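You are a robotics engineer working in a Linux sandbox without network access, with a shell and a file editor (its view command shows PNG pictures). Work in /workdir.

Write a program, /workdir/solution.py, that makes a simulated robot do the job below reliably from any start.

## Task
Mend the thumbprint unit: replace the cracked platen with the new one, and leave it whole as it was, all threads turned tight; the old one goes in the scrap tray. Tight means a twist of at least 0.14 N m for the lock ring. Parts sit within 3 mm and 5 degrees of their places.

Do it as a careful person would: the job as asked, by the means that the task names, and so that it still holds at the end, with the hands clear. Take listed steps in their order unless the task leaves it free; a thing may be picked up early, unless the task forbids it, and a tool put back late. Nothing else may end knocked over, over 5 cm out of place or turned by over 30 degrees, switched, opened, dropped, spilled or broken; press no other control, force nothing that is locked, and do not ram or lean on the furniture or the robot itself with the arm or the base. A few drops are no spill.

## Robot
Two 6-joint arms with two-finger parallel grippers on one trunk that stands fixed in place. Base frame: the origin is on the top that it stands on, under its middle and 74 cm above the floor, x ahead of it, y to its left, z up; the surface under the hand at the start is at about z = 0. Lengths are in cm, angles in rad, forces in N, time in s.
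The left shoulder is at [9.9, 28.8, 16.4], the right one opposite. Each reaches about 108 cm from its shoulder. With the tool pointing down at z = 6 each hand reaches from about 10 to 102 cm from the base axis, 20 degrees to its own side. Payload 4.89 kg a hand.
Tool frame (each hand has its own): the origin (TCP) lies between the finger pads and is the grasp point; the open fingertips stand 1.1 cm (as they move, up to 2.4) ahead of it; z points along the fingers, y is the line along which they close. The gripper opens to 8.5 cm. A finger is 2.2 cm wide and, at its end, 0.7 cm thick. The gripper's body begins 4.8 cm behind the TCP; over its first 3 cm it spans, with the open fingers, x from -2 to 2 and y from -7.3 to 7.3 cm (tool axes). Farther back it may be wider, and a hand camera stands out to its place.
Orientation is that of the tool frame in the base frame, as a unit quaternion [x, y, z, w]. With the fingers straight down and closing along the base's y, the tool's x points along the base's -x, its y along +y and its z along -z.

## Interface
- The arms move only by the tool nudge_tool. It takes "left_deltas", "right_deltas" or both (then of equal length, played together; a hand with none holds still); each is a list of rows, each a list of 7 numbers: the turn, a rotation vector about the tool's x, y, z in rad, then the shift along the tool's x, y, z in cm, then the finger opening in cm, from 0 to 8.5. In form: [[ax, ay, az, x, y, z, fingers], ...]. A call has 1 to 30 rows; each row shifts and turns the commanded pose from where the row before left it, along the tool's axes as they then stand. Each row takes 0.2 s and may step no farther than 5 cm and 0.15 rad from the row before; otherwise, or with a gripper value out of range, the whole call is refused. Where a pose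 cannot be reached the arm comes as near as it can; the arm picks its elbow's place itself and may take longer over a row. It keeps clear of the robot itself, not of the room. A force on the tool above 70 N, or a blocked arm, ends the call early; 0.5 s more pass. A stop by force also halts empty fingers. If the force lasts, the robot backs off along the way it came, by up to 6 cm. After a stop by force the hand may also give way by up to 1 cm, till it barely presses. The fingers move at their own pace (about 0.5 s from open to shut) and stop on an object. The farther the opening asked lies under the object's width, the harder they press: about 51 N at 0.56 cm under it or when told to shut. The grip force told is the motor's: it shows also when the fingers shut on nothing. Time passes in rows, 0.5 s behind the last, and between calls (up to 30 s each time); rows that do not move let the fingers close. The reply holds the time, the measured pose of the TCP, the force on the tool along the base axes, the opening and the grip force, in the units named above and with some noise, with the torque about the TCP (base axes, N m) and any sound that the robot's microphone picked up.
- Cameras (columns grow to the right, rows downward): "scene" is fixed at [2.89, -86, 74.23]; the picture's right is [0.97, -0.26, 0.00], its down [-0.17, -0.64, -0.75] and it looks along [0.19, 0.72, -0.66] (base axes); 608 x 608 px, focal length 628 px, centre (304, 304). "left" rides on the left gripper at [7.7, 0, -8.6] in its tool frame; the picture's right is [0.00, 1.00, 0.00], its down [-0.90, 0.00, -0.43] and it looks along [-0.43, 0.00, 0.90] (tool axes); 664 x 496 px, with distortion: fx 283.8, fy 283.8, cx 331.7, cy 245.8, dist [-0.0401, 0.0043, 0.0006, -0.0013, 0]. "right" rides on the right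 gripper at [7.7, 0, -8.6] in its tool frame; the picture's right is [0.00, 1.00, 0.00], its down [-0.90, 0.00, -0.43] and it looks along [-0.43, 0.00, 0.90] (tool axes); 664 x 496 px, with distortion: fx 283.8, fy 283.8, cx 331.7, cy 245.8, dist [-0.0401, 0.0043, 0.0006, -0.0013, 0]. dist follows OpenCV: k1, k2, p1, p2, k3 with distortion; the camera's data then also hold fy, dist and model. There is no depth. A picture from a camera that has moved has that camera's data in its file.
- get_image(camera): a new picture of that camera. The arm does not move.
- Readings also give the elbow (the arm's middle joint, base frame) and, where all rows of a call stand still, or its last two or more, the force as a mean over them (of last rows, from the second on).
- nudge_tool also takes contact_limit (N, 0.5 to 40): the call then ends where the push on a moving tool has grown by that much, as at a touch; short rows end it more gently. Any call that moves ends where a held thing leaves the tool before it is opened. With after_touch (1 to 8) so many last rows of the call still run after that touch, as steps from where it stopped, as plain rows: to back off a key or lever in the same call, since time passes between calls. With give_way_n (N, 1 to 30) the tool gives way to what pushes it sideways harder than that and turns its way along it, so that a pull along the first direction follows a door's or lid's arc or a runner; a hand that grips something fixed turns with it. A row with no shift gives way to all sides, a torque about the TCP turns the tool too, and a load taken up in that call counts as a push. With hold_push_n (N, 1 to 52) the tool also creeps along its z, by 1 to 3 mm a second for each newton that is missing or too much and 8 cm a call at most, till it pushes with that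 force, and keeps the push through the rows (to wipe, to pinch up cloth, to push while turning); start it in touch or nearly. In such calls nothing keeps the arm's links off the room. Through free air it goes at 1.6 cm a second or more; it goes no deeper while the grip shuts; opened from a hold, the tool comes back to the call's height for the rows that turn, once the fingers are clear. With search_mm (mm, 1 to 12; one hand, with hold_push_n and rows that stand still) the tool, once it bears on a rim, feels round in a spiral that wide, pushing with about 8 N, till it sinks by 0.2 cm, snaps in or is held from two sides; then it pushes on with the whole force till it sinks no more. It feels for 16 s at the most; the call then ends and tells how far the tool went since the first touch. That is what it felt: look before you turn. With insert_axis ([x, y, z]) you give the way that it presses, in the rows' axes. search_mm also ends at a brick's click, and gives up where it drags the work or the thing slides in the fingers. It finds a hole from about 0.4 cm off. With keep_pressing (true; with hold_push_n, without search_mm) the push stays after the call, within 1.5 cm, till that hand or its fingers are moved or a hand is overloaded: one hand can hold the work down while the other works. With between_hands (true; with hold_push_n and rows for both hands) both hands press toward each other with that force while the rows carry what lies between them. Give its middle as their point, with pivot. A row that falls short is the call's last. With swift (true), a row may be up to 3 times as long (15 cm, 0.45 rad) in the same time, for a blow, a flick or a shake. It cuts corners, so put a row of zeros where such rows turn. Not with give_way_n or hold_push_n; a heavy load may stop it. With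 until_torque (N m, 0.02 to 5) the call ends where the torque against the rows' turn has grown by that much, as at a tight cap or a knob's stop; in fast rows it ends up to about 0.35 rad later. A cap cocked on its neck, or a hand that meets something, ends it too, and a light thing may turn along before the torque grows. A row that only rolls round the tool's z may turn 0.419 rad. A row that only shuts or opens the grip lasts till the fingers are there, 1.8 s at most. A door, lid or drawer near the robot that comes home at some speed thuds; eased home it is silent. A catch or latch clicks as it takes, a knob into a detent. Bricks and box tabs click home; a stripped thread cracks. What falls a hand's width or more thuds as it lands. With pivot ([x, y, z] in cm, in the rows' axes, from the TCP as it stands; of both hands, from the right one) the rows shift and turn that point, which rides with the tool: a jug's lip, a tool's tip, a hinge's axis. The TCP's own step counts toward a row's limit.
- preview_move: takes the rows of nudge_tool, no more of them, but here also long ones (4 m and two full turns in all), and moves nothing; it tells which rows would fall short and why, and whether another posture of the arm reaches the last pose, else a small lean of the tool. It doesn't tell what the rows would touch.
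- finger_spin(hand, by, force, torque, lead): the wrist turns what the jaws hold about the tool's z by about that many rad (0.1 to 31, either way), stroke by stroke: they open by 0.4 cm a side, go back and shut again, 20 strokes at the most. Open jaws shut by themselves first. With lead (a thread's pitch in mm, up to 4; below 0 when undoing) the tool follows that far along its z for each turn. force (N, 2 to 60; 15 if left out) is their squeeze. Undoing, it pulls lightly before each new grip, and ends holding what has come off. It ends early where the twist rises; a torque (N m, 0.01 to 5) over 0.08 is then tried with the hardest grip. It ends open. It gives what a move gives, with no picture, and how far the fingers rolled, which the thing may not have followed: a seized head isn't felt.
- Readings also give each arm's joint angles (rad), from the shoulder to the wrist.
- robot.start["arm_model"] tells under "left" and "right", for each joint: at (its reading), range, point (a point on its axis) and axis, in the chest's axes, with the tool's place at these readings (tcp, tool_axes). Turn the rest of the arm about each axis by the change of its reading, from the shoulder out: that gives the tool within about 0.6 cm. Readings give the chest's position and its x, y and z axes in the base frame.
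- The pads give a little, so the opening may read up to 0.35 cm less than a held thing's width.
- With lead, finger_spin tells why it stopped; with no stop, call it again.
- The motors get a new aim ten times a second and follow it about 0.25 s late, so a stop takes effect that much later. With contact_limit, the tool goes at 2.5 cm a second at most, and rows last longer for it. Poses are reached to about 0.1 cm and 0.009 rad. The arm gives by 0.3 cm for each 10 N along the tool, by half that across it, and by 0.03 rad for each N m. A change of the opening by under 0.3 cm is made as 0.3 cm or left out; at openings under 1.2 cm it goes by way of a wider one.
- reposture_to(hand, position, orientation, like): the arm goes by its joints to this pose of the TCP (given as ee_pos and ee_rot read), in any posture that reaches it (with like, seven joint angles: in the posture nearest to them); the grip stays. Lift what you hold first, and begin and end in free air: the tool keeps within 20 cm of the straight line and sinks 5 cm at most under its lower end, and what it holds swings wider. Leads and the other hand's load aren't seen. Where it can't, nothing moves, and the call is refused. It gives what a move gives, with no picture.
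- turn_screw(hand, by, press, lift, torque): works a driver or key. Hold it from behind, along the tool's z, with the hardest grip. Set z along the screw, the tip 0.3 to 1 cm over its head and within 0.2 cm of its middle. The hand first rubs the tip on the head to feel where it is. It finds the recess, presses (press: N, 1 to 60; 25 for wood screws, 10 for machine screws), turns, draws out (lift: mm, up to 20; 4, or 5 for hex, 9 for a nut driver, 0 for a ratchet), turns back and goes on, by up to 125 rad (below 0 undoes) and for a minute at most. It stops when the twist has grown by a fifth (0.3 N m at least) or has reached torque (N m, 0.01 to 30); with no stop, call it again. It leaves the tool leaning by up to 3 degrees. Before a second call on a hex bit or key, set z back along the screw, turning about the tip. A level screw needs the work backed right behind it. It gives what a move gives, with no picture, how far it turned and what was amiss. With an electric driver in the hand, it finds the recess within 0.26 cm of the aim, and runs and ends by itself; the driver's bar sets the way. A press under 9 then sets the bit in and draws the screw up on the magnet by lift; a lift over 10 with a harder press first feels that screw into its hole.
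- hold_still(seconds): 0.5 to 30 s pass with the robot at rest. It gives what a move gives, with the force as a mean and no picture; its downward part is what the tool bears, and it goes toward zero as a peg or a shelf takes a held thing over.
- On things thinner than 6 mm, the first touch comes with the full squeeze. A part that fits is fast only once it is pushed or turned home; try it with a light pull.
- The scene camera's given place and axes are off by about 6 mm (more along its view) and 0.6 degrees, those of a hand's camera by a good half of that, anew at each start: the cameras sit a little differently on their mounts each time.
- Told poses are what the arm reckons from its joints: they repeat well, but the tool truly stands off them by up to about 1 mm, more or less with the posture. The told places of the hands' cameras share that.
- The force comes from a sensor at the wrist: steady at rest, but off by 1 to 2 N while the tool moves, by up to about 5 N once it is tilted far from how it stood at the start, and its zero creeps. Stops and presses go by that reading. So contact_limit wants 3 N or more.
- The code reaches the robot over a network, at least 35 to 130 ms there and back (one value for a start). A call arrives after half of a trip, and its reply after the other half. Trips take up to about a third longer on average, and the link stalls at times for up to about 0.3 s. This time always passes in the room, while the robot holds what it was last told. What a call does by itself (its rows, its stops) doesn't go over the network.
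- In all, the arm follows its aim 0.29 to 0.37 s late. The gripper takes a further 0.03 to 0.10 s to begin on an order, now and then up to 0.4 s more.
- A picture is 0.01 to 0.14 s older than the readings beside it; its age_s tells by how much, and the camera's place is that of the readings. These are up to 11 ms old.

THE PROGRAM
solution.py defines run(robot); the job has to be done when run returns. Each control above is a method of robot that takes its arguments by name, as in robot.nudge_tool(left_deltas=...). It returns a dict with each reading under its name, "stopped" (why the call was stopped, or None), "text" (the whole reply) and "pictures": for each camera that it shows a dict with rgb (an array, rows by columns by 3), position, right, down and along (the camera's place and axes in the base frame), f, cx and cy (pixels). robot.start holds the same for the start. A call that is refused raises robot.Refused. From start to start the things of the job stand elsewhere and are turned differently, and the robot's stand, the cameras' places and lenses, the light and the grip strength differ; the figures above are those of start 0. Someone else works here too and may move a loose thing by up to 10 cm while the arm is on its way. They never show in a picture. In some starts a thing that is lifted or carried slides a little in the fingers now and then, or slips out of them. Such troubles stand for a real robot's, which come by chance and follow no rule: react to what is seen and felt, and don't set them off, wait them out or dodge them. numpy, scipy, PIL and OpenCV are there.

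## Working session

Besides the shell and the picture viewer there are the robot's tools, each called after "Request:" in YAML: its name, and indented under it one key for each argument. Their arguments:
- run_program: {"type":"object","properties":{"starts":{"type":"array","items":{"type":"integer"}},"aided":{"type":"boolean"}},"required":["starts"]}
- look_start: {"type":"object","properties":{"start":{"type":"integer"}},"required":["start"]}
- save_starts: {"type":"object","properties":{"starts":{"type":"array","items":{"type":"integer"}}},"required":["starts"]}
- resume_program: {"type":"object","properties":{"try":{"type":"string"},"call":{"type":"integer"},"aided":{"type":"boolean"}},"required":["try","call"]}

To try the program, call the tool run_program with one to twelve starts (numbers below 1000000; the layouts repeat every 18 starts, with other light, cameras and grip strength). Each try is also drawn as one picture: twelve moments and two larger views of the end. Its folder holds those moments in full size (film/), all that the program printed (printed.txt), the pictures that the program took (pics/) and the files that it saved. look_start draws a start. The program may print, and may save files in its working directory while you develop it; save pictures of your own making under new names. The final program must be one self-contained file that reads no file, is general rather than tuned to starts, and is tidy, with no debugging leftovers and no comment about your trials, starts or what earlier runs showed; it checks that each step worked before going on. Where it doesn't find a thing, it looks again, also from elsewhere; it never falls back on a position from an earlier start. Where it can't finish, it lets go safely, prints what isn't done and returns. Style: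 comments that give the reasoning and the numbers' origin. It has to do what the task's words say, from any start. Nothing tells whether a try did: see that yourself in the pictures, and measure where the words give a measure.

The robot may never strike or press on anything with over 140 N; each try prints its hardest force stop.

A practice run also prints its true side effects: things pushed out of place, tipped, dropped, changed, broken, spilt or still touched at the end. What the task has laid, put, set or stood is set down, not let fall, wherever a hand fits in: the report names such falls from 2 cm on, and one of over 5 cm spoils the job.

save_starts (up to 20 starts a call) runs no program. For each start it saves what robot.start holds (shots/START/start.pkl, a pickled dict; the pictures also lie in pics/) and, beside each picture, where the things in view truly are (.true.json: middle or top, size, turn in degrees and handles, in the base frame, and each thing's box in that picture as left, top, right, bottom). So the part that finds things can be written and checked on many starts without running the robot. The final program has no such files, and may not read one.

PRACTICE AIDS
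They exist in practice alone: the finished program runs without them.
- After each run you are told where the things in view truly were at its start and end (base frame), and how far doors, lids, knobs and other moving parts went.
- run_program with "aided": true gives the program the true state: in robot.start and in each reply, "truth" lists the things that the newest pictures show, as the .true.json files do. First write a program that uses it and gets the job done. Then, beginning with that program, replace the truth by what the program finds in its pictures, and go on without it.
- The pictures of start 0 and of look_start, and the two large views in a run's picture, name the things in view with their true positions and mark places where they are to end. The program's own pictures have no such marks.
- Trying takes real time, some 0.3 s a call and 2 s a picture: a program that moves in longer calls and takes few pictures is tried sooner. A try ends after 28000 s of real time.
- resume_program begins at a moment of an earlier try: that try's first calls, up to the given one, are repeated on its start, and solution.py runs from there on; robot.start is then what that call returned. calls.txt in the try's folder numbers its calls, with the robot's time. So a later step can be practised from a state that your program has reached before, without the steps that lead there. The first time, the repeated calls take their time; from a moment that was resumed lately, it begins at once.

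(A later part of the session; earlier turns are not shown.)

```bash
cd /workdir && cat dev/src/c_hand.py dev/src/d_bench.py
```

```text
# ---------------------------------------------------------------------------------------------------
# The hands

class Trouble(Exception):
    """A step has not worked."""


class OutOfReach(Trouble):
    """No pose that would do is in a hand's reach."""

    def __init__(self, hand):
        super().__init__(f'the {hand.side} hand cannot get to where it is needed')
        self.hand = hand


DOWN = pose_of(turn=np.pi * Y)
STILL = np.zeros(6)
AROUND = np.arange(0, 2 * np.pi, np.pi / 8)
WRIST = 2.85          # the wrist rolls 3.05 rad either way from its middle
PITCH = -0.97, 0.62   # pitched farther, the hand's body or its camera would meet the table


def tool_at(place, heading, pitch=0.0):
    """Fingers down and the camera looking along the heading; a pitch tips the fingers that way too."""
    return pose_of(place, heading * Z) @ pose_of(turn=-pitch * Y) @ DOWN


def heading_of(tool):
    """The heading of a pose like those that tool_at makes."""
    turn = Rotation.from_matrix((tool @ DOWN)[:3, :3]).as_quat()
    return 2 * np.arctan2(turn[2], turn[3])


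def turned(pose, angle, about=None):
    """A pose turned about the vertical through its own place, or through another."""
    place = pose[:3, 3] if about is None else about
    return pose_of(place, angle * Z) @ shifted(pose, -place)


def backed(tool, by):
    """A pose drawn back along its fingers."""
    return tool @ pose_of(-by * Z)


def lifted(tool, height):
    """A pose raised to a height, unless it is higher already."""
    return shifted(tool, max(0, height - tool[2, 3]) * Z)


def rests(tilt):
    """The ways to set down a part that is held at a tilt: its quarter turns from upright, and the hand's pitch.

    Let go within 0.2 rad of a resting pose, it drops into that.
    """
    pitches = [(abs(turns), wrapped(turns * np.pi / 2 - tilt)) for turns in (0, 1, -1, 2)]
    return [(turns, np.clip(pitch, *PITCH)) for turns, pitch in pitches if abs(pitch - np.clip(pitch, *PITCH)) < 0.2]


def grips(thing, pose):
    """The tool's poses for taking a part, each with a cost.

    A part is fitted from a grip along its axis. Any other grip costs a stop on the table, and another
    for each quarter turn that the hand's pitch cannot take out before that stop.
    """
    level = 0 if thing.period else np.arctan2(pose[2, 1], pose[2, 0])  # the spin at which the fingers close level
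    floor = moved(pose, thing.points)[:, 2].min()
    for spin in level + np.arange(0, 6.28, thing.period or np.pi / 8):
        frame = pose @ pose_of(thing.grip * Z, spin * Z)
        tilt = np.arctan2(frame[2, 0], frame[2, 2])
        for pitch in (tilt, 0, -0.25, 0.25, -0.5, *PITCH):
            if abs(frame[2, 1]) < 0.3 and PITCH[0] <= pitch <= PITCH[1]:
                held = wrapped(tilt - pitch)
                stops = 0 if thing is OLD or abs(held) < 0.1 else 1 + rests(held)[0][0]
                tool = backed(frame @ tool_at(0 * Z, 0, -held), 1.8)
                corner = moved(tool, [[-1.1, 0, 2.4], [1.1, 0, 2.4]])[:, 2].min()  # of the fingertips
                cost = 6 * stops + 2 * abs(pitch) + 10 * abs(frame[2, 1])
                yield cost, shifted(tool, max(0, floor + 0.12 - corner) * Z)


class Hand:
    """One arm with its gripper, camera and force sensor. Both hands share the newest readings."""

    def __init__(self, robot, side, readings):
        self.robot, self.side, self.readings = robot, side, readings
        self.base = np.array(robot.start['arm_model'][side]['point'][0]) * [1, 1, 0]
        self.outward = np.sign(self.base[1])
        self.hub = tool_at((28, 12 * self.outward, 20), -0.6 * self.outward)  # in the open, amid its reach
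        self.mount = np.zeros(6)
        self.gains = []      # the white balance that each picture so far has asked for
        self.calibrated = False
        self.zero = np.zeros(6)
        self.opening = 8.5
        self.held = None     # the thing in the fingers,
        self.grasp = None    # and its pose in the tool frame
        self.dropped = None  # a thing that has slipped out, and its pose then

    def reads(self, name):
        return np.array(self.readings[f'{self.side}_{name}'], float)

    @property
    def pose(self):
        return pose_of(self.reads('ee_pos'), Rotation.from_quat(self.reads('ee_rot')).as_rotvec())

    @property
    def load(self):
        """The held part's pose."""
        return self.pose @ self.grasp

    @property
    def lowest(self):
        """The height of the held part's lowest point, or of the fingertips."""
        return moved(self.load, self.held.points)[:, 2].min() if self.held else self.pose[2, 3] - 2.5

    @property
    def tilt(self):
        """The angle between the held part's axis and the fingers."""
        return np.arctan2(self.grasp[0, 2], -self.grasp[2, 2])

    @property
    def wrench(self):
        """Force and torque since the last tare; the third is how hard the hand bears down."""
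        return np.r_[self.reads('force'), self.reads('moment')] - self.zero

    def tare(self):
        """Take the readings for no load; the sensor's zero creeps, and shifts with the tool's lean."""
        self.zero = np.r_[self.reads('force'), self.reads('moment')]

    # ----- The arm's shape. Its links' lengths are those of robot.start['arm_model'].

    def middle(self, place):
        """The heading that leaves the wrist mid-range: the arm's plane passes 13.3 cm beside the tool."""
        away = (place - self.base)[:2]
        return np.arctan2(away[1], away[0]) + self.outward * np.arcsin(13.3 / max(13.3, np.linalg.norm(away)))

    def heading(self, tool):
        """A pose's heading, counted so that the wrist gets there without passing its stop."""
        middle = self.middle(tool[:3, 3])
        return middle + wrapped(heading_of(tool) - middle)

    def cramp(self, tool):
        """A cost for the wrist, 24 cm behind the TCP, being about as near to the arm's base as it can come."""
        return 2 * max(0, 26.5 - apart(backed(tool, 24)[:3, 3], self.base))

    def balls(self, tool, opening):
        """The arm's end as balls (x, y, z, radius): fingers, knuckles, body, flange, camera and wrist joints."""
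        finger = opening / 2 + 0.4, tip_ahead(opening) - 1
        centres = moved(tool, [[0, -finger[0], finger[1]], [0, *finger], [0, -5, -5], [0, 5, -5],
                               [0, 0, -10], [0, 0, -17], [7.7, 0, -10], [0, 0, -24.2]])
        plane = self.middle(centres[-1])
        across = np.array([-np.sin(plane), np.cos(plane), 0])
        link = np.cross(tool[:3, 2], across)
        joint = centres[-1] - 10 * link / max(np.linalg.norm(link), 0.1)
        centres = np.r_[centres, [joint, joint + 12.7 * self.outward * across]]
        return np.c_[centres, [1.1, 1.1, 2.3, 2.3, 4.5, 4.5, 3.5, 5.5, 5.5, 6]]

    def holding(self, place, heading, pitch):
        """The pose that has the held part's middle over a place, and its lowest point at that height."""
        tool = tool_at(0 * Z, heading, pitch)
        load = tool @ self.grasp
        under = np.r_[moved(load, self.held.middle)[:2], moved(load, self.held.points)[:, 2].min()]
        return shifted(tool, place - under)

    # ----- Moving

    def path(self, start, end, step=3.0):
        """Poses along a straight line, at most step and 0.14 rad apart (a row may turn by 0.15)."""
        first, last = self.heading(start), self.heading(end)
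        tilts = [Rotation.from_matrix((turned(tool, -heading) @ DOWN)[:3, :3]).as_rotvec()
                 for tool, heading in ((start, first), (end, last))]
        way, turn = end[:3, 3] - start[:3, 3], abs(last - first) + np.linalg.norm(tilts[1] - tilts[0])
        count = int(max(np.linalg.norm(way) / step, turn / 0.14)) + 1
        return [pose_of(start[:3, 3] + s * way, (first + s * (last - first)) * Z)
                @ pose_of(turn=tilts[0] + s * (tilts[1] - tilts[0])) @ DOWN for s in np.linspace(0, 1, count + 1)]

    def rows(self, poses):
        """The turns and shifts, each in the tool's axes, that lead from pose to pose."""
        steps = [np.linalg.inv(before) @ after for before, after in zip(poses, poses[1:])]
        return [[*Rotation.from_matrix(step[:3, :3]).as_rotvec(), *step[:3, 3]] for step in steps]

    def rows_by(self, way, step):
        return self.rows(self.path(self.pose, shifted(self.pose, way), step))

    def deltas(self, rows):
        return {f'{self.side}_deltas': [[*map(float, row), float(self.opening)] for row in rows]}

    def play(self, rows, **options):
        """Run rows of six numbers; returns why they were stopped, if they were."""
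        for k in range(0, len(rows), 30):
            reply = self.robot.nudge_tool(**self.deltas(rows[k:k + 30]), **options)
            self.readings.update(reply)
            if self.held and not self.holds(self.held):
                self.dropped, self.held = (self.held, self.load), None
                raise Trouble(f'the {self.dropped[0].name} slipped out of the fingers')
            if reply['stopped']:
                return reply['stopped']
        return None

    def holds(self, thing):
        """Whether the shut fingers have a thing between them; one that has slid may hang by a narrower place."""
        return self.reads('finger_gap') > 0.6 * thing.width

    def fingers(self, opening):
        """Open or shut the fingers; a lone row lasts till they are there."""
        self.opening = opening
        self.play([STILL])

    def go(self, *targets, step=3.0):
        """Move through free air, at 10 cm/s at most with a part, and make sure of having arrived."""
        step = min(step, 2.0) if self.held else step
        for target in targets:
            for _ in range(3):  # a long way, or one begun under load, ends a few millimetres off
                if self.off(target) < 0.2:
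                    break
                stopped = self.play(self.rows(self.path(self.pose, target, step)) + [STILL])
                # Fingers that only pressed on a part are said to lose it as they leave.
                if stopped and 'held thing' not in stopped:
                    raise Trouble(f'the {self.side} hand was stopped on its way')
            if self.off(target) > 0.5:
                raise Trouble(f'the {self.side} hand could not get to {np.round(target[:3, 3])}')

    def off(self, target):
        """How far the hand is from a pose, taken at the TCP and at two points 3 cm from it."""
        points = [0 * Z, 3 * Z, 3 * X]
        return np.linalg.norm(moved(self.pose, points) - moved(target, points), axis=1).max()

    def settle(self, target):
        """Take up the joints' play of about a millimetre, by adding what is missing till it is gone."""
        for _ in range(4):
            if self.off(target) < 0.04:
                break
            self.play(self.rows(self.path(self.pose, target, 1.0)) + [STILL])

    def feel(self, way, limit, step=0.2):
        """Shift the hand by a vector; returns whether it met a force of limit first."""
        return bool(self.play(self.rows_by(way, step), contact_limit=limit))

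    def press(self, force, goal):
        """Bear straight down toward a place till the push reaches a force."""
        for _ in range(60):
            if self.wrench[2] >= force or self.pose[2, 3] <= goal[2]:
                break
            # The joints' play shifts as they move and take load, so each step steers back to the line,
            # but leaves the hand the 0.15 cm that it gives sideways for each 10 N.
            step = 0.7 * (goal - self.pose[:3, 3] + 0.015 * self.wrench[:3])
            step[2] = -0.1 if force < 10 else -0.17  # each mm past the touch adds 3 N
            self.play(self.rows_by(step, 1.0) + [STILL])
        note('pressed', self.pose[:3, 3] - goal, self.wrench)

    def ease(self):
        """Take a push or pull off again; the arm gives 0.3 cm for each 10 N, and a little more for its play."""
        if abs(self.wrench[2]) > 2:
            self.play(self.rows_by(0.035 * self.wrench[2] * Z, 0.4) + [STILL])

    def roll(self, angle, step, lead=0.0, **options):
        """Turn about the fingers' axis, clockwise from above, going down by lead for each rad."""
        count = int(abs(angle) / step) + 1
        return self.play([np.r_[Z, lead * Z] * angle / count] * count + [STILL], **options)

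    def reaches(self, *targets):
        """Whether the arm can go on through these poses; it knows its own body, but not the room."""
        poses = [self.pose]
        for target in targets:
            way = self.path(poses[-1], target)
            poses += [way[k] for k in np.unique(np.linspace(0, len(way) - 1, 30 // len(targets) + 1).astype(int))[1:]]
        return not any('fall short' in key for key in self.robot.preview_move(**self.deltas(self.rows(poses))))

    def look(self):
        picture = self.robot.get_image(camera=self.side)['pictures'][self.side]
        self.gains.append(white_balance(picture['rgb']))
        gains = np.median(self.gains, axis=0)  # a few pictures show little of the table
        return View(picture, self.reads('ee_pos'), float(self.reads('finger_gap')), gains, self.mount)


# ---------------------------------------------------------------------------------------------------
# Knowing the table, and moving over it

HIGH = 34.0   # the TCP's height for looking round: the leaflet, the tallest thing here, stands 27 cm
CLEAR = 10.2  # things are carried with their foot at this height, 1.3 cm over the whole unit
SIDES = (-2.3, -0.8, 0.8, 2.3)  # four headings, off the wrist's middle, that see a thing from all round
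SEEN = 0.8    # a part's least merit: an overturned platen shows little colour, and earns hardly more
# The trunk between the arms, as columns (x, y, top).
TRUNK = np.array([[x, y, 10.0] for x in range(-10, 7, 2) for y in (-3, 3)] + [[x, 0, 60.0] for x in (-6, -3, 0)])


class Bench:
    """Both hands, and what they have found out about the things on the table."""

    def __init__(self, robot):
        readings = dict(robot.start)
        self.hands = [Hand(robot, side, readings) for side in ('right', 'left')]
        self.hand, self.helper = self.hands
        self.table = Table()
        self.fixed = TRUNK                # columns that the hands keep away from
        self.stack = [PAIR, RING, GUIDE]  # what sits in the unit, from the bottom up
        self.at = {}                      # the last known poses of the other things that no hand holds
        self.unsure = set()               # the things whose poses are in doubt
        self.failed = []                  # the tool's poses in which taking a part has failed

    def where(self, thing):
        return shifted(self.at[UNIT], thing.seat * Z) if thing in self.stack else self.at[thing]

    # ----- Moving

    def obstacles(self, but=None):
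        """The columns (x, y, top) of everything on the table but this thing."""
        loose = [moved(pose, thing.tops) for thing, pose in self.at.items() if thing is not but]
        return np.concatenate([self.fixed, *loose])

    def crowding(self, hand, tool, opening, columns):
        """A cost for coming within 3 cm of the obstacles or, but for the fingers, the table; a touch costs 9."""
        balls = hand.balls(tool, opening)
        gaps = balls[:, None, :3] - columns
        gaps[..., 2] = np.maximum(gaps[..., 2], 0)
        room = np.linalg.norm(gaps, axis=2).min(axis=1)
        room[2:] = np.minimum(room[2:], balls[2:, 2])
        return np.sum(np.maximum(3 + balls[:, 3] - room, 0) ** 3) / 3

    def choose(self, hand, options, opening, but=None):
        """Of these (cost, pose) the cheapest in reach, counting in the want of room and the wrist's turn."""
        columns, now, ranked = self.obstacles(but), hand.heading(hand.pose), []
        for cost, tool in options:
            crowding, heading = self.crowding(hand, tool, opening, columns), hand.heading(tool)
            if crowding < 25 and abs(heading - hand.middle(tool[:3, 3])) < WRIST:
                ranked.append((cost + crowding + hand.cramp(tool) + 0.2 * abs(heading - now), tool))
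        for _, tool in sorted(ranked, key=lambda option: option[0])[:40]:
            if hand.reaches(lifted(hand.pose, 16), hand.hub, lifted(tool, 16), shifted(tool, -0.5 * Z)):
                note('chose', len(ranked), tool[:3, 3], hand.heading(tool), lean_of(tool @ DOWN))
                return tool
        raise OutOfReach(hand)

    def travel(self, hand, target):
        """Go up, across and down to a pose, by a way that has room for the camera to swing round."""
        start = hand.pose
        headings = np.array([hand.heading(start), hand.heading(target)])
        if apart(start[:3, 3], target[:3, 3]) < 1.5 and np.ptp(headings) < 0.2 and start[:3, 2] @ target[:3, 2] > 0.98:
            return hand.go(target)
        ways, columns = [], self.obstacles()
        for cost, height in ((0, CLEAR + start[2, 3] - hand.lowest), (3, HIGH)):
            first, last = lifted(start, height), lifted(target, height)
            ways += [(cost, [first, last]), (cost + 2, [first, lifted(hand.hub, height), last])]
            for share in (0, 0.5, 1):  # the whole turn is made on the spot: first, halfway or last
                place = first[:3, 3] + share * (last - first)[:3, 3]
                if np.abs(headings - hand.middle(place)).max() < WRIST:
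                    turn = [shifted(end, place - end[:3, 3]) for end in (first, last)]
                    ways.append((cost + 0.5, [first, *turn, last]))
        ways.sort(key=lambda way: way[0] + max(self.crowding(hand, tool, hand.reads('finger_gap'), columns)
                                               for leg in zip(way[1], way[1][1:]) for tool in hand.path(*leg)))
        return hand.go(*next((way for _, way in ways if hand.reaches(*way, target)), ways[0][1]), target)

    def stand_by(self, hand):
        """Take a hand up and out to its own side, clear of the work and of the other arm."""
        self.travel(hand, tool_at((34, 46 * hand.outward, HIGH + 2), 0))

    def look_at(self, hand, place, turn, height, back=0.0):
        """A view of a place, at a heading this far off the wrist's middle; from farther off if need be."""
        heading = hand.middle(place) + turn
        over = place * [1, 1, 0] + (-back * np.cos(heading), -back * np.sin(heading), height)
        options = [(0.6 * np.linalg.norm(aside) + 0.4 * up, tool_at(over + aside + up * Z, heading))
                   for aside in grid(8, 8) for up in (0, 8, 16) if height + up <= HIGH + 4]
        self.travel(hand, self.choose(hand, options, hand.opening))
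        hand.play([STILL])
        return hand.look()

    # ----- Finding things

    def survey(self):
        """Find the unit, the tray and the new platen, map the table, and settle which hand works."""
        for hand in self.hands:
            hand.go(lifted(hand.pose, HIGH + 2))
        # The hand that is farther out on its own side moves last, and so is not in the other's way.
        order = sorted(self.hands, key=lambda hand: hand.outward * hand.pose[1, 3])
        seen = {UNIT: [], TRAY: [], NEW: []}
        # Mirrored places and headings of the hands. The first two show the table's middle, the others its rest.
        stations = (32, 16, 0), (20, 16, 0), (16, 12, 1.2), (26, 30, 0), (18, 14, -1.2), (42, 18, 0)
        for count, (x, y, turn) in enumerate(stations):
            for hand in order:
                hand.go(tool_at((x, hand.outward * y, HIGH), -hand.outward * turn))
            for hand in order:
                view = hand.look()
                self.table.add(view)
                for thing in seen:
                    seen[thing] += sightings(view, self.looks(thing), view.hidden())
            found = {thing: pose for thing in seen for pose in agreed(seen[thing])}
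            if count and len(found) == len(seen):
                break
        else:
            raise Trouble('not found: ' + ', '.join(thing.name for thing in seen if thing not in found))
        self.at = found
        self.map_fixed()
        # The hand on the side of the unit and the new platen does the work.
        self.hand, self.helper = self.hands if found[UNIT][1, 3] + found[NEW][1, 3] < 10 else self.hands[::-1]
        self.stand_by(self.helper)

    def looks(self, thing):
        """What a thing looks like now: the guide adds to the unit's outline while it is on."""
        return WHOLE if thing is UNIT and GUIDE in self.stack else thing

    def map_fixed(self):
        """Take whatever else covers the table to be shaped like the leaflet, which leans back from the robot.

        That rises by 2 cm for each cm behind its front edge, up to 27 cm.
        """
        known = [(pose[:3, 3], thing.radius + 2) for thing, pose in self.at.items()]
        strange = self.table.strange(known + [(hand.base, 13) for hand in self.hands] + [(-2 * X, 10)])
        cells = self.table.CELLS[::2, ::2][strange[::2, ::2]]
        offsets = cells[:, None] - cells
        in_line = (np.abs(offsets[..., 1]) < 7) & (offsets[..., 0] < 20)
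        behind = np.where(in_line, offsets[..., 0], 0).max(axis=1, initial=0)
        self.fixed = np.r_[TRUNK, cells + np.minimum(4 + 2 * behind, 27)[:, None] * Z]

    def find(self, hand, thing):
        """Look at the unit or the tray from above, and follow it if it has been moved."""
        for turn in (0, 0, 1.5, -1.5, 0.8, -0.8):
            pose = self.at[thing]
            view = self.look_at(hand, pose[:3, 3], turn, 22)
            mask = view.hidden(moved(hand.load, hand.held.points)) if hand.held else view.hidden()
            for _, seen in sightings(view, self.looks(thing), mask):
                note('find', thing.name, seen[:2, 3], np.degrees(yaw_of(seen)), _)
                if apart(seen[:3, 3], pose[:3, 3]) < 15:  # things are moved by 10 cm at most
                    self.at[thing] = alike(thing, seen, pose)
                    self.unsure.discard(thing)
                    if apart(seen[:3, 3], pose[:3, 3]) < 2:
                        return
                    break
        raise Trouble(f'the {thing.name} is not to be seen')

    def calibrate(self):
        """Fit the camera's mount and the unit's pose together, to views from four sides and two heights."""
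        hand, mount = self.hand, np.zeros(6)
        self.find(hand, UNIT)
        pose = self.at[UNIT]
        views = [self.look_at(hand, pose[:3, 3], turn, height)
                 for height, sides in ((13, SIDES), (19, SIDES[::-1])) for turn in sides]
        masks = [view.hidden() if GUIDE in self.stack else view.hidden(moved(pose, STACK)) for view in views]
        pose, share = fit(views, masks, self.looks(UNIT).shapes, pose, mount=mount, reaches=(20, 14, 9, 5, 3, 2, 1.5))
        note('calibrated', mount, share)
        if share < 0.75:
            raise Trouble('the views of the unit do not agree')
        self.at[UNIT], hand.mount, hand.calibrated = pose, mount, True
        if not self.helper.calibrated:
            for view in views:
                self.table.add(view)
            self.map_fixed()

    def locate(self, thing):
        """Search for a part that has been dropped or moved, and measure how it lies."""
        hand, last, unit = self.hand, self.at[thing][:3, 3], self.at[UNIT][:3, 3]
        hand.opening = 8.5
        self.at[thing] = shifted(self.at[thing], -20 * Z)  # out of the obstacles' way till it is found
        views, tried, columns = [], [], self.obstacles(but=TRAY)
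        stations = np.array([[x, y, 0] for x, y in ((22, 0), (14, -18), (14, 18), (36, -18), (36, 18))], float)
        for station in (last, *sorted(stations, key=partial(apart, last))):
            views += [self.look_at(hand, station, turn, HIGH - 4 if views else 20) for turn in SIDES]
            # The robot and the leaflet have patches of the parts' colours; only the unit can hold one up high.
            places = [place for place in islice(crossings(views, [view.hidden() for view in views], thing), 20)
                      if min(apart(arm.base, place) for arm in self.hands) > 8.5
                      and (place[2] < 5 or apart(place, unit) < 10)]
            # A patch that lies within some other thing is most likely a part of that.
            places.sort(key=lambda place: np.any((apart(columns, place) < 1.5) & (columns[:, 2] > place[2])))
            del places[3:]
            if apart(unit, last) < 5:  # fallen back into the unit, it may not stand out by its colour
                places.insert(1, unit + thing.seat * Z + thing.middle)
            for place in places:
                if all(np.linalg.norm(place - other) > 2 for other in tried):
                    tried.append(place)
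                    if self.measure(thing, place):
                        return
        raise Trouble(f'the {thing.name} is nowhere to be seen')

    def measure(self, thing, place):
        """Look closely at a place from all round; returns whether the part is there."""
        views = [self.look_at(self.hand, place, turn, max(13, place[2] + 9), 4) for turn in SIDES]
        masks = [view.hidden() for view in views]
        place = next((other for other in crossings(views, masks, thing) if np.linalg.norm(other - place) < 3), place)
        pose, worth = tumbled(views, masks, thing, place)
        note('measured', thing.name, place, pose[:3, 3], np.degrees(lean_of(pose)), worth)
        if thing is PAIR:  # a fall may knock the platen out of the seal
            seal, alone = tumbled(views, masks, SEAL, place)
            note('alone', alone)
            if alone > max(worth, SEEN):
                self.at[OLD], self.at[SEAL] = self.at.pop(PAIR), seal
                self.unsure.add(OLD)
                raise Trouble('the seal lies there without the cracked platen')
        if worth > SEEN:
            self.at[thing] = alike(thing, pose, self.at[thing])
            self.unsure.discard(thing)
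        return worth > SEEN

    # ----- Measuring again, right before a touch

    def see(self, thing, view, *hiding):
        """Measure a thing where it should be; whatever stands loose may have been shifted."""
        views, masks, pose = [view], [view.hidden(*hiding)], self.at[thing]
        fits = [fit(views, masks, thing.shapes, pose)]
        if fits[0][1] < 0.8:
            turns = np.arange(-0.3, 0.31, 0.04) if thing.period or lean_of(pose) > 0.1 else [0]
            guess = coarse(views, masks, thing.shapes, [turned(pose, turn) for turn in turns], grid(1.8, 0.12))[0]
            fits.append(fit(views, masks, thing.shapes, guess))
        worth, pose = max(((merit(views, masks, thing, *one), one[0]) for one in fits), key=lambda one: one[0])
        note('see', thing.name, pose[:2, 3], np.degrees(yaw_of(pose)), worth, [round(float(one[1]), 2) for one in fits])
        if worth < (1.2 if thing is UNIT else SEEN):
            self.unsure.add(thing)
            raise Trouble(f'the {thing.name} is not where it was')
        self.at[thing] = pose
        return pose

    def see_unit(self, view, *hiding):
        """Measure the unit by its body, whatever sits on it."""
        return self.see(UNIT, view, moved(self.at[UNIT], STACK), *hiding)

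    def see_held(self, hand, view, carried=True):
        """Measure how the held part sits in the fingers; returns its pose."""
        pose = in_fingers(view, hand.held, view.tool @ hand.grasp, carried)
        note('held', hand.held.name, (np.linalg.inv(view.tool) @ pose - hand.grasp)[:3, 3], np.degrees(hand.tilt))
        hand.grasp = np.linalg.inv(view.tool) @ pose
        return pose
```

```bash
cd /workdir && cat dev/src/e_handling.py
```

```text
# ---------------------------------------------------------------------------------------------------
# Taking parts and setting them down

LEAD = 0.15 / (2 * np.pi)  # the ring's travel for each rad; its thread has a pitch of 1.5 mm


class Handling(Bench):
    """Takes parts, sets them down, and turns the lock ring."""

    def close_on(self, thing, pose):
        """Shut the fingers on the part that is between them, and measure how it sits there."""
        hand = self.hand
        hand.tare()
        hand.fingers(0)
        note('closed', thing.name, hand.reads('finger_gap'), hand.wrench[:3])
        if thing in self.stack:
            self.stack.remove(thing)
        # The pads give by up to 0.35 cm; the tray's wall, pinched along with a part, would add 0.25.
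        if not -0.4 < hand.reads('finger_gap') - thing.width < 0.12:
            hand.fingers(thing.opening)
            self.at[thing] = pose
            self.unsure.add(thing)
            self.failed.append(hand.pose)
            raise Trouble(f'the fingers missed the {thing.name}')
        self.at.pop(thing, None)
        self.unsure.discard(thing)
        # The pads centre it and square it up, leaving only its tilt about the line between them.
        hand.held, hand.grasp = thing, np.linalg.inv(hand.pose) @ pose
        spot = moved(hand.grasp, thing.grip * Z) * [1, 0, 1]
        squared = pose_of(spot, (np.pi - hand.tilt) * Y) @ pose_of(-thing.grip * Z)
        hand.grasp = alike(thing, squared, hand.grasp)
        self.see_held(hand, hand.look(), carried=False)

    def let_go(self, hand, sure=False):
        """Open the fingers round the held part; unless sure of it, look for it before it is taken again."""
        thing, self.at[hand.held], hand.held = hand.held, hand.load, None
        if not sure:
            self.unsure.add(thing)
        hand.fingers(thing.opening)

    def stands(self, thing):
        """Whether a part is known to stand upright on the table."""
        known = thing in self.at and thing not in self.unsure
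        return known and self.at[thing][2, 3] < 0.3 and lean_of(self.at[thing]) < 0.1

    def fetch(self, thing):
        """Take a part, from the unit or wherever it lies, and lift it clear.

        One that may not sit in the fingers as it seems to is put down first, and measured afresh.
        """
        hand = self.hand
        if hand.held is thing and thing not in self.unsure:
            return
        if hand.held:
            self.park(hand)
        if thing in self.unsure:
            self.locate(thing)
        pose = self.where(thing)
        if lean_of(pose) > 0.3:  # it may have rolled up against another part, which is easier to take
            for other in filter(self.stands, (GUIDE, RING, SEAL, NEW)):
                if apart(self.at[other][:3, 3], moved(pose, thing.middle)) < other.radius + thing.radius + 1:
                    self.fetch(other)
                    self.park(hand)
        self.close_on(thing, self.straddle(thing, pose))
        if thing is RING:
            self.unscrew()
        self.lift_off()

    def straddle(self, thing, pose):
        """Bring the open fingers down round a part; returns its pose as last seen."""
        hand = self.hand
        # A grip like one that has failed costs about as much as a touch.
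        options = [(cost + 8 * sum(np.abs(tool - other).max() < 0.6 for other in self.failed), tool)
                   for cost, tool in grips(thing, pose)]
        grip = np.linalg.inv(pose) @ self.choose(hand, options, thing.opening, thing)
        hand.opening = thing.opening
        top = moved(pose, thing.points)[:, 2].max()
        for _ in range(3):  # with the fingertips 1.5 cm over it
            self.travel(hand, lifted(pose @ grip, top + 4))
            before, view = pose, hand.look()
            pose = shifted(self.see_unit(view), thing.seat * Z) if thing in self.stack else self.see(thing, view)
            if apart(before[:3, 3], pose[:3, 3]) < 0.4:
                break
        tool = pose @ grip
        hand.go(lifted(tool, top + 3))
        if hand.feel((tool - hand.pose)[:3, 3], 5, 0.3):
            self.failed.append(tool)
            if hand.pose[2, 3] > tool[2, 3] + 0.8:
                if thing not in self.stack:
                    self.unsure.add(thing)
                raise Trouble(f'the fingers met something on their way to the {thing.name}')
            tool = lifted(tool, hand.pose[2, 3] + 0.25)  # a shallower grip, with room for the tips to swing
        hand.settle(tool)
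        return pose

    def get(self, thing):
        """Take a part along its axis; one that had to be taken otherwise is stood up and taken anew."""
        for _ in range(5):
            self.fetch(thing)
            if abs(self.hand.tilt) < 0.15:
                return
            self.table.shun(self.hand.load[:3, 3])
            self.park(self.hand)
        raise Trouble(f'the {thing.name} could not be stood up')

    def lift_off(self):
        """Draw the held part straight up, and make sure that the unit stays behind.

        A push fit may hold more than the 19 N that the unit weighs, but lets go when rocked with some
        0.5 N m. The unit withstands that only while most of its weight is on the table, so the pull is
        brought back to 7 N, which is 2.5 mm of the arm's give, before each rock.
        """
        hand, thing = self.hand, self.hand.held
        for rock, axis in product((0.02, 0.025, 0.03, 0.035, 0.04), (X, Y, None)):
            hand.play(hand.rows_by((0.25 + 0.035 * hand.wrench[2]) * Z, 0.13) + [STILL])
            note('pull', rock, hand.wrench)
            if hand.wrench[2] > -4:
                if not hand.feel(max(CLEAR - hand.lowest, 1) * Z, 8, 0.5):
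                    return
            elif axis is None:  # a fit that has snapped back under the fingers yields only to a fresh grip
                hand.ease()
                self.let_go(hand)
                self.close_on(thing, self.at[thing])
            else:
                row = np.r_[rock * axis, 0, 0, 0]
                hand.play([row, STILL, STILL, -row, STILL], pivot=list(hand.grasp[:3, 3]))
        raise Trouble(f'the {thing.name} does not come off')

    def free_spots(self, hand):
        """Spots of bare table with room for the open hand, each with a cost; near the unit is cheap."""
        cells = self.table.CELLS
        room = cv2.distanceTransform(self.table.bare.astype(np.uint8), cv2.DIST_L2, 5)
        for thing, pose in self.at.items():
            room = np.minimum(room, apart(cells, pose[:3, 3]) - thing.radius)
        for column in self.fixed:
            room = np.minimum(room, apart(cells, column) - 3)
        cost = 8 - np.minimum(room, 8) + 0.2 * apart(cells, self.at[UNIT][:3, 3])  # the open hand is 7.3 cm a side
        cost += 0.1 * np.maximum(0, -hand.outward * cells[..., 1])  # the helper's side is left to the helper
        cost[(room < 4.5) | (abs(apart(cells, hand.base) - 48) > 20)] = np.inf  # amid its reach, it can pitch freely
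        while cost.min() < np.inf:
            spot = cells[np.unravel_index(cost.argmin(), cost.shape)]
            yield cost.min(), spot
            cost[apart(cells, spot) < 6] = np.inf

    def placings(self, hand, spots):
        """The tool's poses for setting the held part on these (cost, spot), each with a cost.

        A part that is to be taken again needs room for that: straight from above, or from its top's side if it lies.
        """
        columns, now = self.obstacles(), heading_of(hand.pose)
        for (cost, spot), (turns, pitch), turn in product(spots, rests(hand.tilt), AROUND):
            if hand.held is not OLD:
                top = (tool_at(spot, now + turn, pitch) @ hand.grasp)[:3, 2]
                again = (tool_at(spot + 3 * Z, np.arctan2(-top[1], -top[0]), PITCH[1]) if turns == 1
                         else tool_at(spot + 3 * Z, now + turn))
                cost += self.crowding(hand, again, hand.held.opening, columns) + hand.cramp(again)
            for lean in (0, 0.18, -0.18):
                if PITCH[0] <= pitch + lean <= PITCH[1]:
                    yield cost + 8 * turns + 15 * abs(lean), hand.holding(spot, now + turn, pitch + lean)

    def set_down(self, hand, spots, within=None):
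        """Set the held part down on the best of these (cost, spot), upright if the hand can pitch so."""
        thing = hand.held
        for _ in range(3):
            tilt, tool = hand.tilt, self.choose(hand, self.placings(hand, spots), thing.opening, within)
            self.travel(hand, shifted(tool, 4.5 * Z))
            if hand.calibrated:
                self.see_held(hand, hand.look())
            if abs(hand.tilt - tilt) < 0.1:
                break
        floor = spots[0][1][2]
        # It is lowered by touch, with leeway for a slide in the fingers or a seal that has lost its platen.
        if not hand.feel((floor - 2.2 - hand.lowest) * Z, 4, 0.2) or hand.lowest > floor + 1.3:
            self.table.shun(hand.load[:3, 3])
            raise Trouble(f'the {thing.name} did not come down on a free spot')
        note('set', thing.name, hand.load[:3, 3], hand.lowest)
        upright = lean_of(hand.load) < 0.25
        self.let_go(hand, sure=upright)
        if upright:
            self.at[thing] = pose_of(self.at[thing][:3, 3] * [1, 1, 0] + floor * Z, yaw_of(self.at[thing]) * Z)
        hand.go(shifted(hand.pose, 6 * Z), step=1.5)

    def park(self, hand):
        """Set the held part down on a free spot of the table."""
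        self.set_down(hand, list(islice(self.free_spots(hand), 8)))

    # ----- The thread

    def swing(self, sense):
        """The farthest heading, one way round, to which the hand can roll where it is."""
        hand, place = self.hand, self.hand.pose[:3, 3]
        headings = np.linspace(hand.middle(place) + sense * 2.5, hand.heading(hand.pose), 8)
        return next((heading for heading in headings if hand.reaches(tool_at(place, heading))), headings[-1])

    def regrip(self, heading):
        """Let go of the ring, roll to a heading, and take it again.

        The joints' play drags the unit a little with each stroke, so the hand centres on it anew.
        """
        hand = self.hand
        hand.ease()
        foot, above = hand.load[:3, 3], (RING.grip + 1.8) * Z
        foot[2] = np.clip(foot[2], RING.seat, RING.seat + 0.45)  # the thread has three turns
        self.let_go(hand)
        hand.go(tool_at(foot + above, heading_of(hand.pose)))
        hand.roll(hand.heading(hand.pose) - heading, 0.4)
        pose = shifted(self.see_unit(hand.look()), foot[2] * Z)
        hand.settle(tool_at(pose[:3, 3] + above, heading))
        self.close_on(RING, pose)

    def bear_down(self, force):
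        """Press on the held ring, so that the loose unit grips the table."""
        self.hand.press(force, self.hand.pose[:3, 3] - 0.5 * Z)

    def unscrew(self):
        """Undo the held ring till a light pull lifts it.

        The unit stands loose, and turns along at 0.4 N m. So the hand bears down while the ring may be
        tight, and after that draws it up with some 4 N, lest it catch on the end of the thread.
        """
        hand = self.hand
        tight = hand.load[2, 3] < RING.seat + 0.2
        for _ in range(12):
            level = hand.pose
            if not hand.feel(0.5 * Z, 5, 0.1):
                return
            hand.settle(level)
            self.regrip(self.swing(-1))
            if tight:
                self.bear_down(10)
                hand.roll(-0.6, 0.05, LEAD)
                note('loosened', hand.wrench)
                if hand.wrench[5] < -0.3:
                    break
                hand.ease()
            hand.play(hand.rows_by(0.2 * Z, 0.2) + [STILL])
            note('drawn', hand.wrench)
            tight = False
            hand.roll(hand.heading(hand.pose) - self.swing(1), 0.2, LEAD, until_torque=0.2)
            note('rolled', hand.wrench, hand.load[2, 3])
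            hand.ease()
        raise Trouble('the lock ring does not come off')

    def screw(self):
        """Run the held ring down its thread, and tighten it to 0.23 N m: the 0.14 asked, friction and a margin.

        The twist rises evenly over the last 0.5 rad, and meets a hard stop at 0.25 N m. A stop by torque
        would take hold too late, so the twist is read at rest, and each step goes 60 % of the rest.
        """
        hand = self.hand
        for _ in range(12):
            self.regrip(self.swing(1))
            self.bear_down(3)
            step, room = 0.05, hand.heading(hand.pose) - self.swing(-1)
            while step < room:
                hand.roll(step, 0.11, LEAD)
                twist = hand.wrench[5]
                if twist > 0.04: note('twist', step, twist, hand.wrench[:3], hand.load[2, 3])
                if twist > 0.225:
                    return
                if twist > 0.12:
                    self.bear_down(8)
                step, room = np.clip(1.3 * (0.22 - twist), 0.02, min(1.6 * step, 0.3)), room - step
        raise Trouble('the lock ring does not get tight')
```

```bash
cd /workdir && cat dev/src/f_job.py; cat dev/inj3.py; cat dev/debug.py; cat dev/sum.sh
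```

```text
# ---------------------------------------------------------------------------------------------------
# The job

# mouth: the height at which the part's foot meets the stack.
# past: that at which it is past all rims; the last of them is the neck's, at 6.3 cm.
# push: the force to bring it there; the seal rubs on the glass with 14 N.
# tips: the opening at which the fingertips stand on its top.
Fit = namedtuple('Fit', 'mouth past push tips')
FITS = {NEW: Fit(6.3, 5.9, 4, 0.6),
        SEAL: Fit(8.7, 8.1, 24, 2.6),
        RING: Fit(8.7, 6.2, 4, 3.0),
        GUIDE: Fit(8.7, 5.8, 5, 3.6)}


class Job(Handling):
    """The steps of the repair. Each can be begun again from wherever trouble has left it."""

    def __init__(self, robot):
        super().__init__(robot)
        self.troubles = Trouble, robot.Refused

    # ----- Taking the unit apart

    def set_aside(self, thing):
        """Stand a part on the table; left lying, it would roll away."""
        for _ in range(3):
            if not self.stands(thing):
                self.fetch(thing)
                self.park(self.hand)

    def part_them(self):
        """Lift out the seal, and pull the cracked platen out of it with the other hand.

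        The hands meet at a right angle, each pitched 45 degrees toward the other: the helper takes the
        platen's foot from the side, and the working hand draws the seal off along its fingers.
        """
        if OLD in (*self.at, self.helper.held):
            return
        self.get(PAIR)
        hand, helper = self.hand, self.helper
        across = -hand.outward * np.pi / 2
        places = np.array([[x, -y * hand.outward, 17.0] for x in (28, 34) for y in (3, 8)])
        self.travel(hand, self.choose(hand, [(0.2 * apart(place, places[0]), tool_at(place, across, np.pi / 4))
                                             for place in places], PAIR.width))
        pair = self.see_held(hand, hand.look())
        # The 2.2 cm wide fingers pass 4 mm beyond the seal, their pads' ends 1.1 cm past the platen's axis.
        side = backed(tool_at(moved(pair, 0.3 * Z), -across, np.pi / 4), 1.3)
        helper.opening = 5
        self.travel(helper, backed(side, 9))
        self.unsure.add(PAIR)  # if anything fails from here on, it is to be measured afresh
        try:
            helper.go(backed(side, 3.5))
            if helper.feel((side - helper.pose)[:3, 3], 6, 0.4):
                raise Trouble('the hands met')
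            helper.settle(side)
            helper.fingers(0)
            note('helper', helper.reads('finger_gap'))
            if abs(helper.reads('finger_gap') - OLD.width) > 0.3:
                raise Trouble('the helper missed the cracked platen')
            self.pull_apart(pair)
        finally:
            if not helper.held:
                helper.fingers(5)
            helper.go(backed(side, 9), tool_at(backed(side, 9)[:3, 3] + 12 * helper.outward * Y, -across))

    def pull_apart(self, pair):
        """Draw the seal off the glass, slowly, while the helper holds the platen."""
        hand, helper = self.hand, self.helper
        helper.grasp = np.linalg.inv(helper.pose) @ pair
        try:
            hand.go(shifted(hand.pose, 3.5 * pair[:3, 2]), step=0.12)
        except Trouble:
            if hand.dropped and helper.holds(OLD):  # the seal has stayed on the glass
                hand.dropped, helper.held = None, PAIR
            raise
        if not helper.holds(OLD):
            raise Trouble('the helper lost the cracked platen')
        helper.held, hand.held, hand.grasp = OLD, SEAL, hand.grasp @ pose_of((SEAL.seat - PAIR.seat) * Z)

    def scrap(self):
        """Lay the cracked platen in the tray; the working hand does it if the helper has not got it."""
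        hand = self.hand
        if hand.held is SEAL:
            self.park(hand)
        if self.helper.held is OLD:
            self.stand_by(hand)
            hand = self.helper
        elif OLD in self.at:
            if OLD in self.unsure:
                self.locate(OLD)
            if self.scrapped(hand):
                return
            self.fetch(OLD)
        self.find(hand, TRAY)
        # The floor measures 12 by 9 cm and lies 0.4 cm up; the open fingers need 3.2 cm to the walls.
        spots = [(np.hypot(x, 2 * y), moved(self.at[TRAY], (x, y, 0.4))) for x in (0, -2, 2) for y in (0, -0.7, 0.7)]
        self.set_down(hand, spots, TRAY)
        if not self.scrapped(hand):
            raise Trouble('the cracked platen lies beside the tray')
        self.stand_by(self.helper)

    def scrapped(self, hand):
        """Whether the cracked platen lies within the tray as that stands now."""
        self.find(hand, TRAY)
        return np.all(np.abs(moved(np.linalg.inv(self.at[TRAY]) @ self.at[OLD], OLD.middle)) < (6, 4.5, 2.8))

    # ----- Putting it together

    def put_in(self, thing):
        """Fit the next part of the stack, and make sure that it is in its place."""
        hand = self.hand
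        self.get(thing)
        self.bring(FITS[thing].mouth + 0.4)
        self.lower()
        if thing is RING:
            self.screw()
        hand.ease()
        self.let_go(hand)
        self.press_home(thing)
        del self.at[thing]
        self.unsure.discard(thing)
        self.stack.append(thing)

    def bring(self, height):
        """Hold the part upright on the unit's axis with its foot at this height, measuring both in one picture."""
        hand, thing, unit = self.hand, self.hand.held, self.at[UNIT]
        # The guide fits any of four ways round, but goes back as it was if the wrist allows.
        heading = heading_of(hand.pose) + yaw_of(unit) - yaw_of(hand.load)
        seat = unit[:3, 3] + thing.seat * Z
        options = [(10 * bool(thing.period and turn), hand.holding(seat, heading + turn, -hand.tilt))
                   for turn in AROUND[::4 if thing.period else 1]]
        self.travel(hand, shifted(self.choose(hand, options, thing.opening), (CLEAR - thing.seat) * Z))
        for _ in range(5):
            view = hand.look()
            held = self.see_held(hand, view)
            goal = alike(thing, shifted(self.see_unit(view, moved(held, thing.points)), height * Z), held)
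            note('line', (goal - held)[:3, 3])
            if abs(hand.tilt) > 0.3:
                raise Trouble(f'the {thing.name} has turned in the fingers')
            hand.settle(goal @ np.linalg.inv(hand.grasp))
            if np.linalg.norm((goal - held)[:3, 3]) < 0.12:
                return

    def lower(self):
        """Lower the held part onto the stack, trying round about at each rim that it meets."""
        hand, thing = self.hand, self.hand.held
        goal = hand.pose[:3, 3] + (thing.seat - 0.15 - hand.load[2, 3]) * Z
        hand.tare()
        raster = [0 * Z, *drum(0.14, 0)[::12], *drum(0.28, 0)[4::8]]  # the clearances are about 0.07 cm
        shifts, level = list(raster), None
        while shifts:
            aim = goal + shifts.pop(0)
            hand.ease()
            hand.settle(shifted(hand.pose, (aim - hand.pose[:3, 3]) * [1, 1, 0] + 0.1 * Z))
            hand.press(FITS[thing].push, aim)
            note('lowered', thing.name, aim - goal, hand.load[:3, 3])
            if hand.load[2, 3] < FITS[thing].past:
                return
            if level is None or hand.load[2, 3] < level - 0.6:
                shifts, level = raster[level is None:], hand.load[2, 3]
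        self.unsure.add(thing)
        raise Trouble(f'the {thing.name} does not go in')

    def press_home(self, thing):
        """Feel a part's top, whose height tells whether it is in its place, and press a push fit home."""
        hand = self.hand
        hand.go(lifted(hand.pose, 13), step=1.5)
        unit, heading = self.see_unit(hand.look()), heading_of(hand.pose)
        hand.opening = FITS[thing].tips
        home = unit[:3, 3] + (thing.seat + thing.height + tip_ahead(hand.opening)) * Z
        hand.settle(tool_at(home * [1, 1, 0] + 12.2 * Z, heading))
        hand.tare()
        hand.press(3, home - 0.4 * Z)
        proud = hand.pose[2, 3] - home[2]
        note('felt', thing.name, proud)
        if thing is GUIDE and -0.2 < proud < 0.9 or thing is SEAL and 0.15 < proud < 0.9:
            hand.press(48, home - 0.6 * Z)  # push fits take up to 45 N
            proud = max(hand.pose[2, 3] - home[2], 0)  # such a load folds the fingers in by 2 or 3 mm
            note('home', thing.name, hand.pose[2, 3] - home[2])
        hand.ease()
        hand.fingers(thing.opening)  # folded in, they would take the glass along
        hand.go(lifted(hand.pose, 13), step=1.5)
        if abs(proud) > 0.2:
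            raise Trouble(f'the {thing.name} sits {10 * proud:+.0f} mm off its place')
        # The height alone could be that of a part that lies askew.
        self.at[thing] = shifted(unit, thing.seat * Z)
        if apart(self.see(thing, hand.look())[:3, 3], unit[:3, 3]) > 0.4:
            raise Trouble(f'the {thing.name} lies beside its place')

    # ----- When a step goes wrong

    def get_clear(self):
        """Raise both hands, leaving a part that is stuck in the unit there, and take note of what has fallen."""
        for hand in (self.hand, self.helper):
            with suppress(*self.troubles):
                if hand.pose[2, 3] < 13:
                    hand.ease()
                    if hand.held and hand.feel(0.8 * Z, 6, 0.1):
                        hand.ease()
                        self.let_go(hand)
                hand.go(lifted(hand.pose, 16), step=1.0)
            if hand.dropped:
                (thing, self.at[thing]), hand.dropped = hand.dropped, None
                self.unsure.add(thing)

    def recover(self, trouble):
        """Make ready for another try: with the helper out of the way, and the unit found again."""
        if UNIT not in self.at:
            return
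        stranded = isinstance(trouble, OutOfReach)
        if stranded and trouble.hand is self.hand:
            self.hand, self.helper = self.helper, self.hand
        if self.helper.held and (stranded or self.helper.held is not OLD):
            self.stand_by(self.hand)
            self.park(self.helper)
        self.stand_by(self.helper)
        if self.hand.calibrated:
            self.find(self.hand, UNIT)
        else:
            self.calibrate()

    def attempt(self, step):
        """Try a step till it works, eight times at most; returns whether it did."""
        trouble = None
        for _ in range(8):
            try:
                if trouble:
                    self.recover(trouble)
                step()
                return True
            except self.troubles as error:
                trouble = error
                print('Trouble:', trouble)
                note('TROUBLE', trouble)
                self.get_clear()
        return False

    def leave(self):
        """Put down whatever is still held, and take both hands away."""
        for hand in sorted(self.hands, key=lambda hand: bool(hand.held)):
            with suppress(*self.troubles):
                if hand.held:
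                    self.park(hand)
            with suppress(*self.troubles):
                # With no free spot in reach, it is let go wherever it comes to rest.
                if hand.held and hand.feel(-(hand.lowest + 1) * Z, 4):
                    self.let_go(hand)
                self.stand_by(hand)


def run(robot):
    """Do the steps in their order, and tell which of them are left undone."""
    job = Job(robot)
    steps = {'find the things': job.survey,
             'measure the unit': job.calibrate,
             'take off the finger guide': partial(job.set_aside, GUIDE),
             'undo the lock ring': partial(job.set_aside, RING),
             'take the cracked platen out': job.part_them,
             'lay the cracked platen in the tray': job.scrap,
             'set the seal aside': partial(job.set_aside, SEAL),
             **{f'put in the {thing.name}': partial(job.put_in, thing) for thing in FITS}}
    undone = list(steps)
    for name, step in steps.items():
        note('STEP', name)
        if job.attempt(step):
            undone.remove(name)
        elif step != job.scrap:  # the unit can be made whole without that one
            break
    job.leave()
    print('Not done: ' + '; '.join(undone) if undone else 'The unit is mended.')

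# ===== practice: worse cameras than any seen so far =====
import random
_rng = random.Random(random.SystemRandom().randrange(10 ** 6))
_bad = {side: dict(r=round(np.exp(_rng.choice((-1, 1)) * _rng.uniform(0.06, 0.14)), 2), b=round(np.exp(_rng.choice((-1, 1)) * _rng.uniform(0.06, 0.14)), 2),
                   gain=_rng.choice((0.6, 0.7, 1.0, 1.25, 1.35)), blur=_rng.choice((0, 0.7, 1.0)), noise=_rng.choice((0, 3, 5))) for side in ('left', 'right')}
print('cameras', {k: tuple(map(float, v.values())) for k, v in _bad.items()})
_get = _Spy.__getattr__
def _degraded(s, name):
    call = _get(s, name)
    if name != 'get_image': return call
    def worse(**kw):
        got = call(**kw); p = got['pictures'][kw['camera']]; b = _bad[kw['camera']]
        rgb = p['rgb'].astype(np.float32) * np.float32([b['r'], 1, b['b']]) * b['gain']
        if b['blur']: rgb = cv2.GaussianBlur(rgb, (0, 0), b['blur'])
        p['rgb'] = np.clip(rgb + np.random.normal(0, b['noise'] + 1e-6, rgb.shape), 0, 255).astype(np.uint8)
        return got
    return worse
_Spy.__getattr__ = _degraded


# ===== development hooks =====
import pickle, traceback
np.set_printoptions(precision=2, suppress=True, linewidth=250)
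_log = open('log.txt', 'w'); _n = [0]; _state = {}
def note(*a):
    f = lambda x: round(float(x), 2) if isinstance(x, (float, np.floating)) else x
    print(f"{_state['r'].get('time', 0):6.1f} c{_state.get('calls', 0)}", *map(f, a), file=_log, flush=True)
def _look(self):
    got = self.robot.get_image(camera=self.side); picture = got['pictures'][self.side]
    pic = dict(picture); pic['truth'] = got.get('truth'); pic['cam'] = self.side; pic['mount'] = self.mount.copy()
    pic['reply'] = {k: v for k, v in self.readings.items() if k not in ('pictures', 'arm_model', 'truth')}
    pic['held'] = self.held and self.held.name; pic['grasp'] = self.grasp
    pic['rgb'] = cv2.imencode('.png', pic['rgb'])[1]
    pickle.dump(pic, open(f'v{_n[0]:03d}.pkl', 'wb'))
    t = {x['name']: x for x in got.get('truth') or []}
    note(f'  v{_n[0]:03d}', self.side[0], self.pose[:3, 3], round(self.heading(self.pose), 2), ' '.join(
        f"{k.split()[-1][:4] if k != 'cracked platen' else 'old'}{x['centre'][0]},{x['centre'][1]},{x['foot_top_z'][0]}" + (f"/t{x['tilt']}" if x['tilt'] else '') + (f"/y{x['yaw']:.0f}" if k in ('thumbprint unit', 'finger guide') else '')
        for k, x in t.items() if 'centre' in x and k not in ('leaflet',)))
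    _n[0] += 1
    self.gains.append(white_balance(picture['rgb']))
    return View(picture, self.reads('ee_pos'), float(self.reads('finger_gap')), np.median(self.gains, axis=0), self.mount)
Hand.look = _look
class _Spy:
    def __init__(s, robot): s._r = robot; s.start = robot.start; s.Refused = robot.Refused
    def __getattr__(s, name):
        def call(**kw):
            _state['calls'] = _state.get('calls', 0) + 1
            got = getattr(s._r, name)(**kw)
            if got.get('stopped') and not (kw.get('contact_limit') and 'changed by' in got['stopped']): note('   STOP', got['stopped'][:200])
            for k in got:
                if 'sound' in k or 'heard' in k: note('   SOUND', k, got[k], got.get('right_force'), got.get('left_force'))
                if 'fall short' in k: note('   SHORT', k, str(got[k])[:200])
            return got
        return call
_init = Hand.__init__
def _hinit(self, robot, side, readings): _init(self, robot, side, readings); _state['r'] = readings
Hand.__init__ = _hinit
import sys
_hit = set()
def _line(code, n):
    if code.co_filename.endswith('solution.py'): _hit.add(n)
    return sys.monitoring.DISABLE
sys.monitoring.use_tool_id(1, 'cov'); sys.monitoring.register_callback(1, sys.monitoring.events.LINE, _line); sys.monitoring.set_events(1, sys.monitoring.events.LINE)
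_run = run
def run(robot):
    try: _run(_Spy(robot))
    except Exception as e:
        note('CRASH', traceback.format_exc()); print('CRASH', repr(e))
    open('cov.txt', 'w').write(' '.join(map(str, sorted(_hit))))
    print('time', _state['r']['time'], 'calls', _state['calls'], 'pics', _n[0])
#!/bin/bash
for r in /workdir/runs/$1_start*; do echo "$(basename $r): $(grep 'lowered' $r/log.txt | awk '{printf "%s", $4=="new"?"P":$4=="seal"?"S":$4=="lock"?"R":"G"}') | $(grep 'felt' $r/log.txt | awk '{printf "%s ", $NF}')| $(grep ' home ' $r/log.txt | awk '{printf "%s ", $NF}')| $(grep twist $r/log.txt | tail -1 | awk '{print $5}') | pulls $(grep -c ' pull ' $r/log.txt) | $(grep SOUND $r/log.txt | awk '{printf "%s ", $5}')"; done
```

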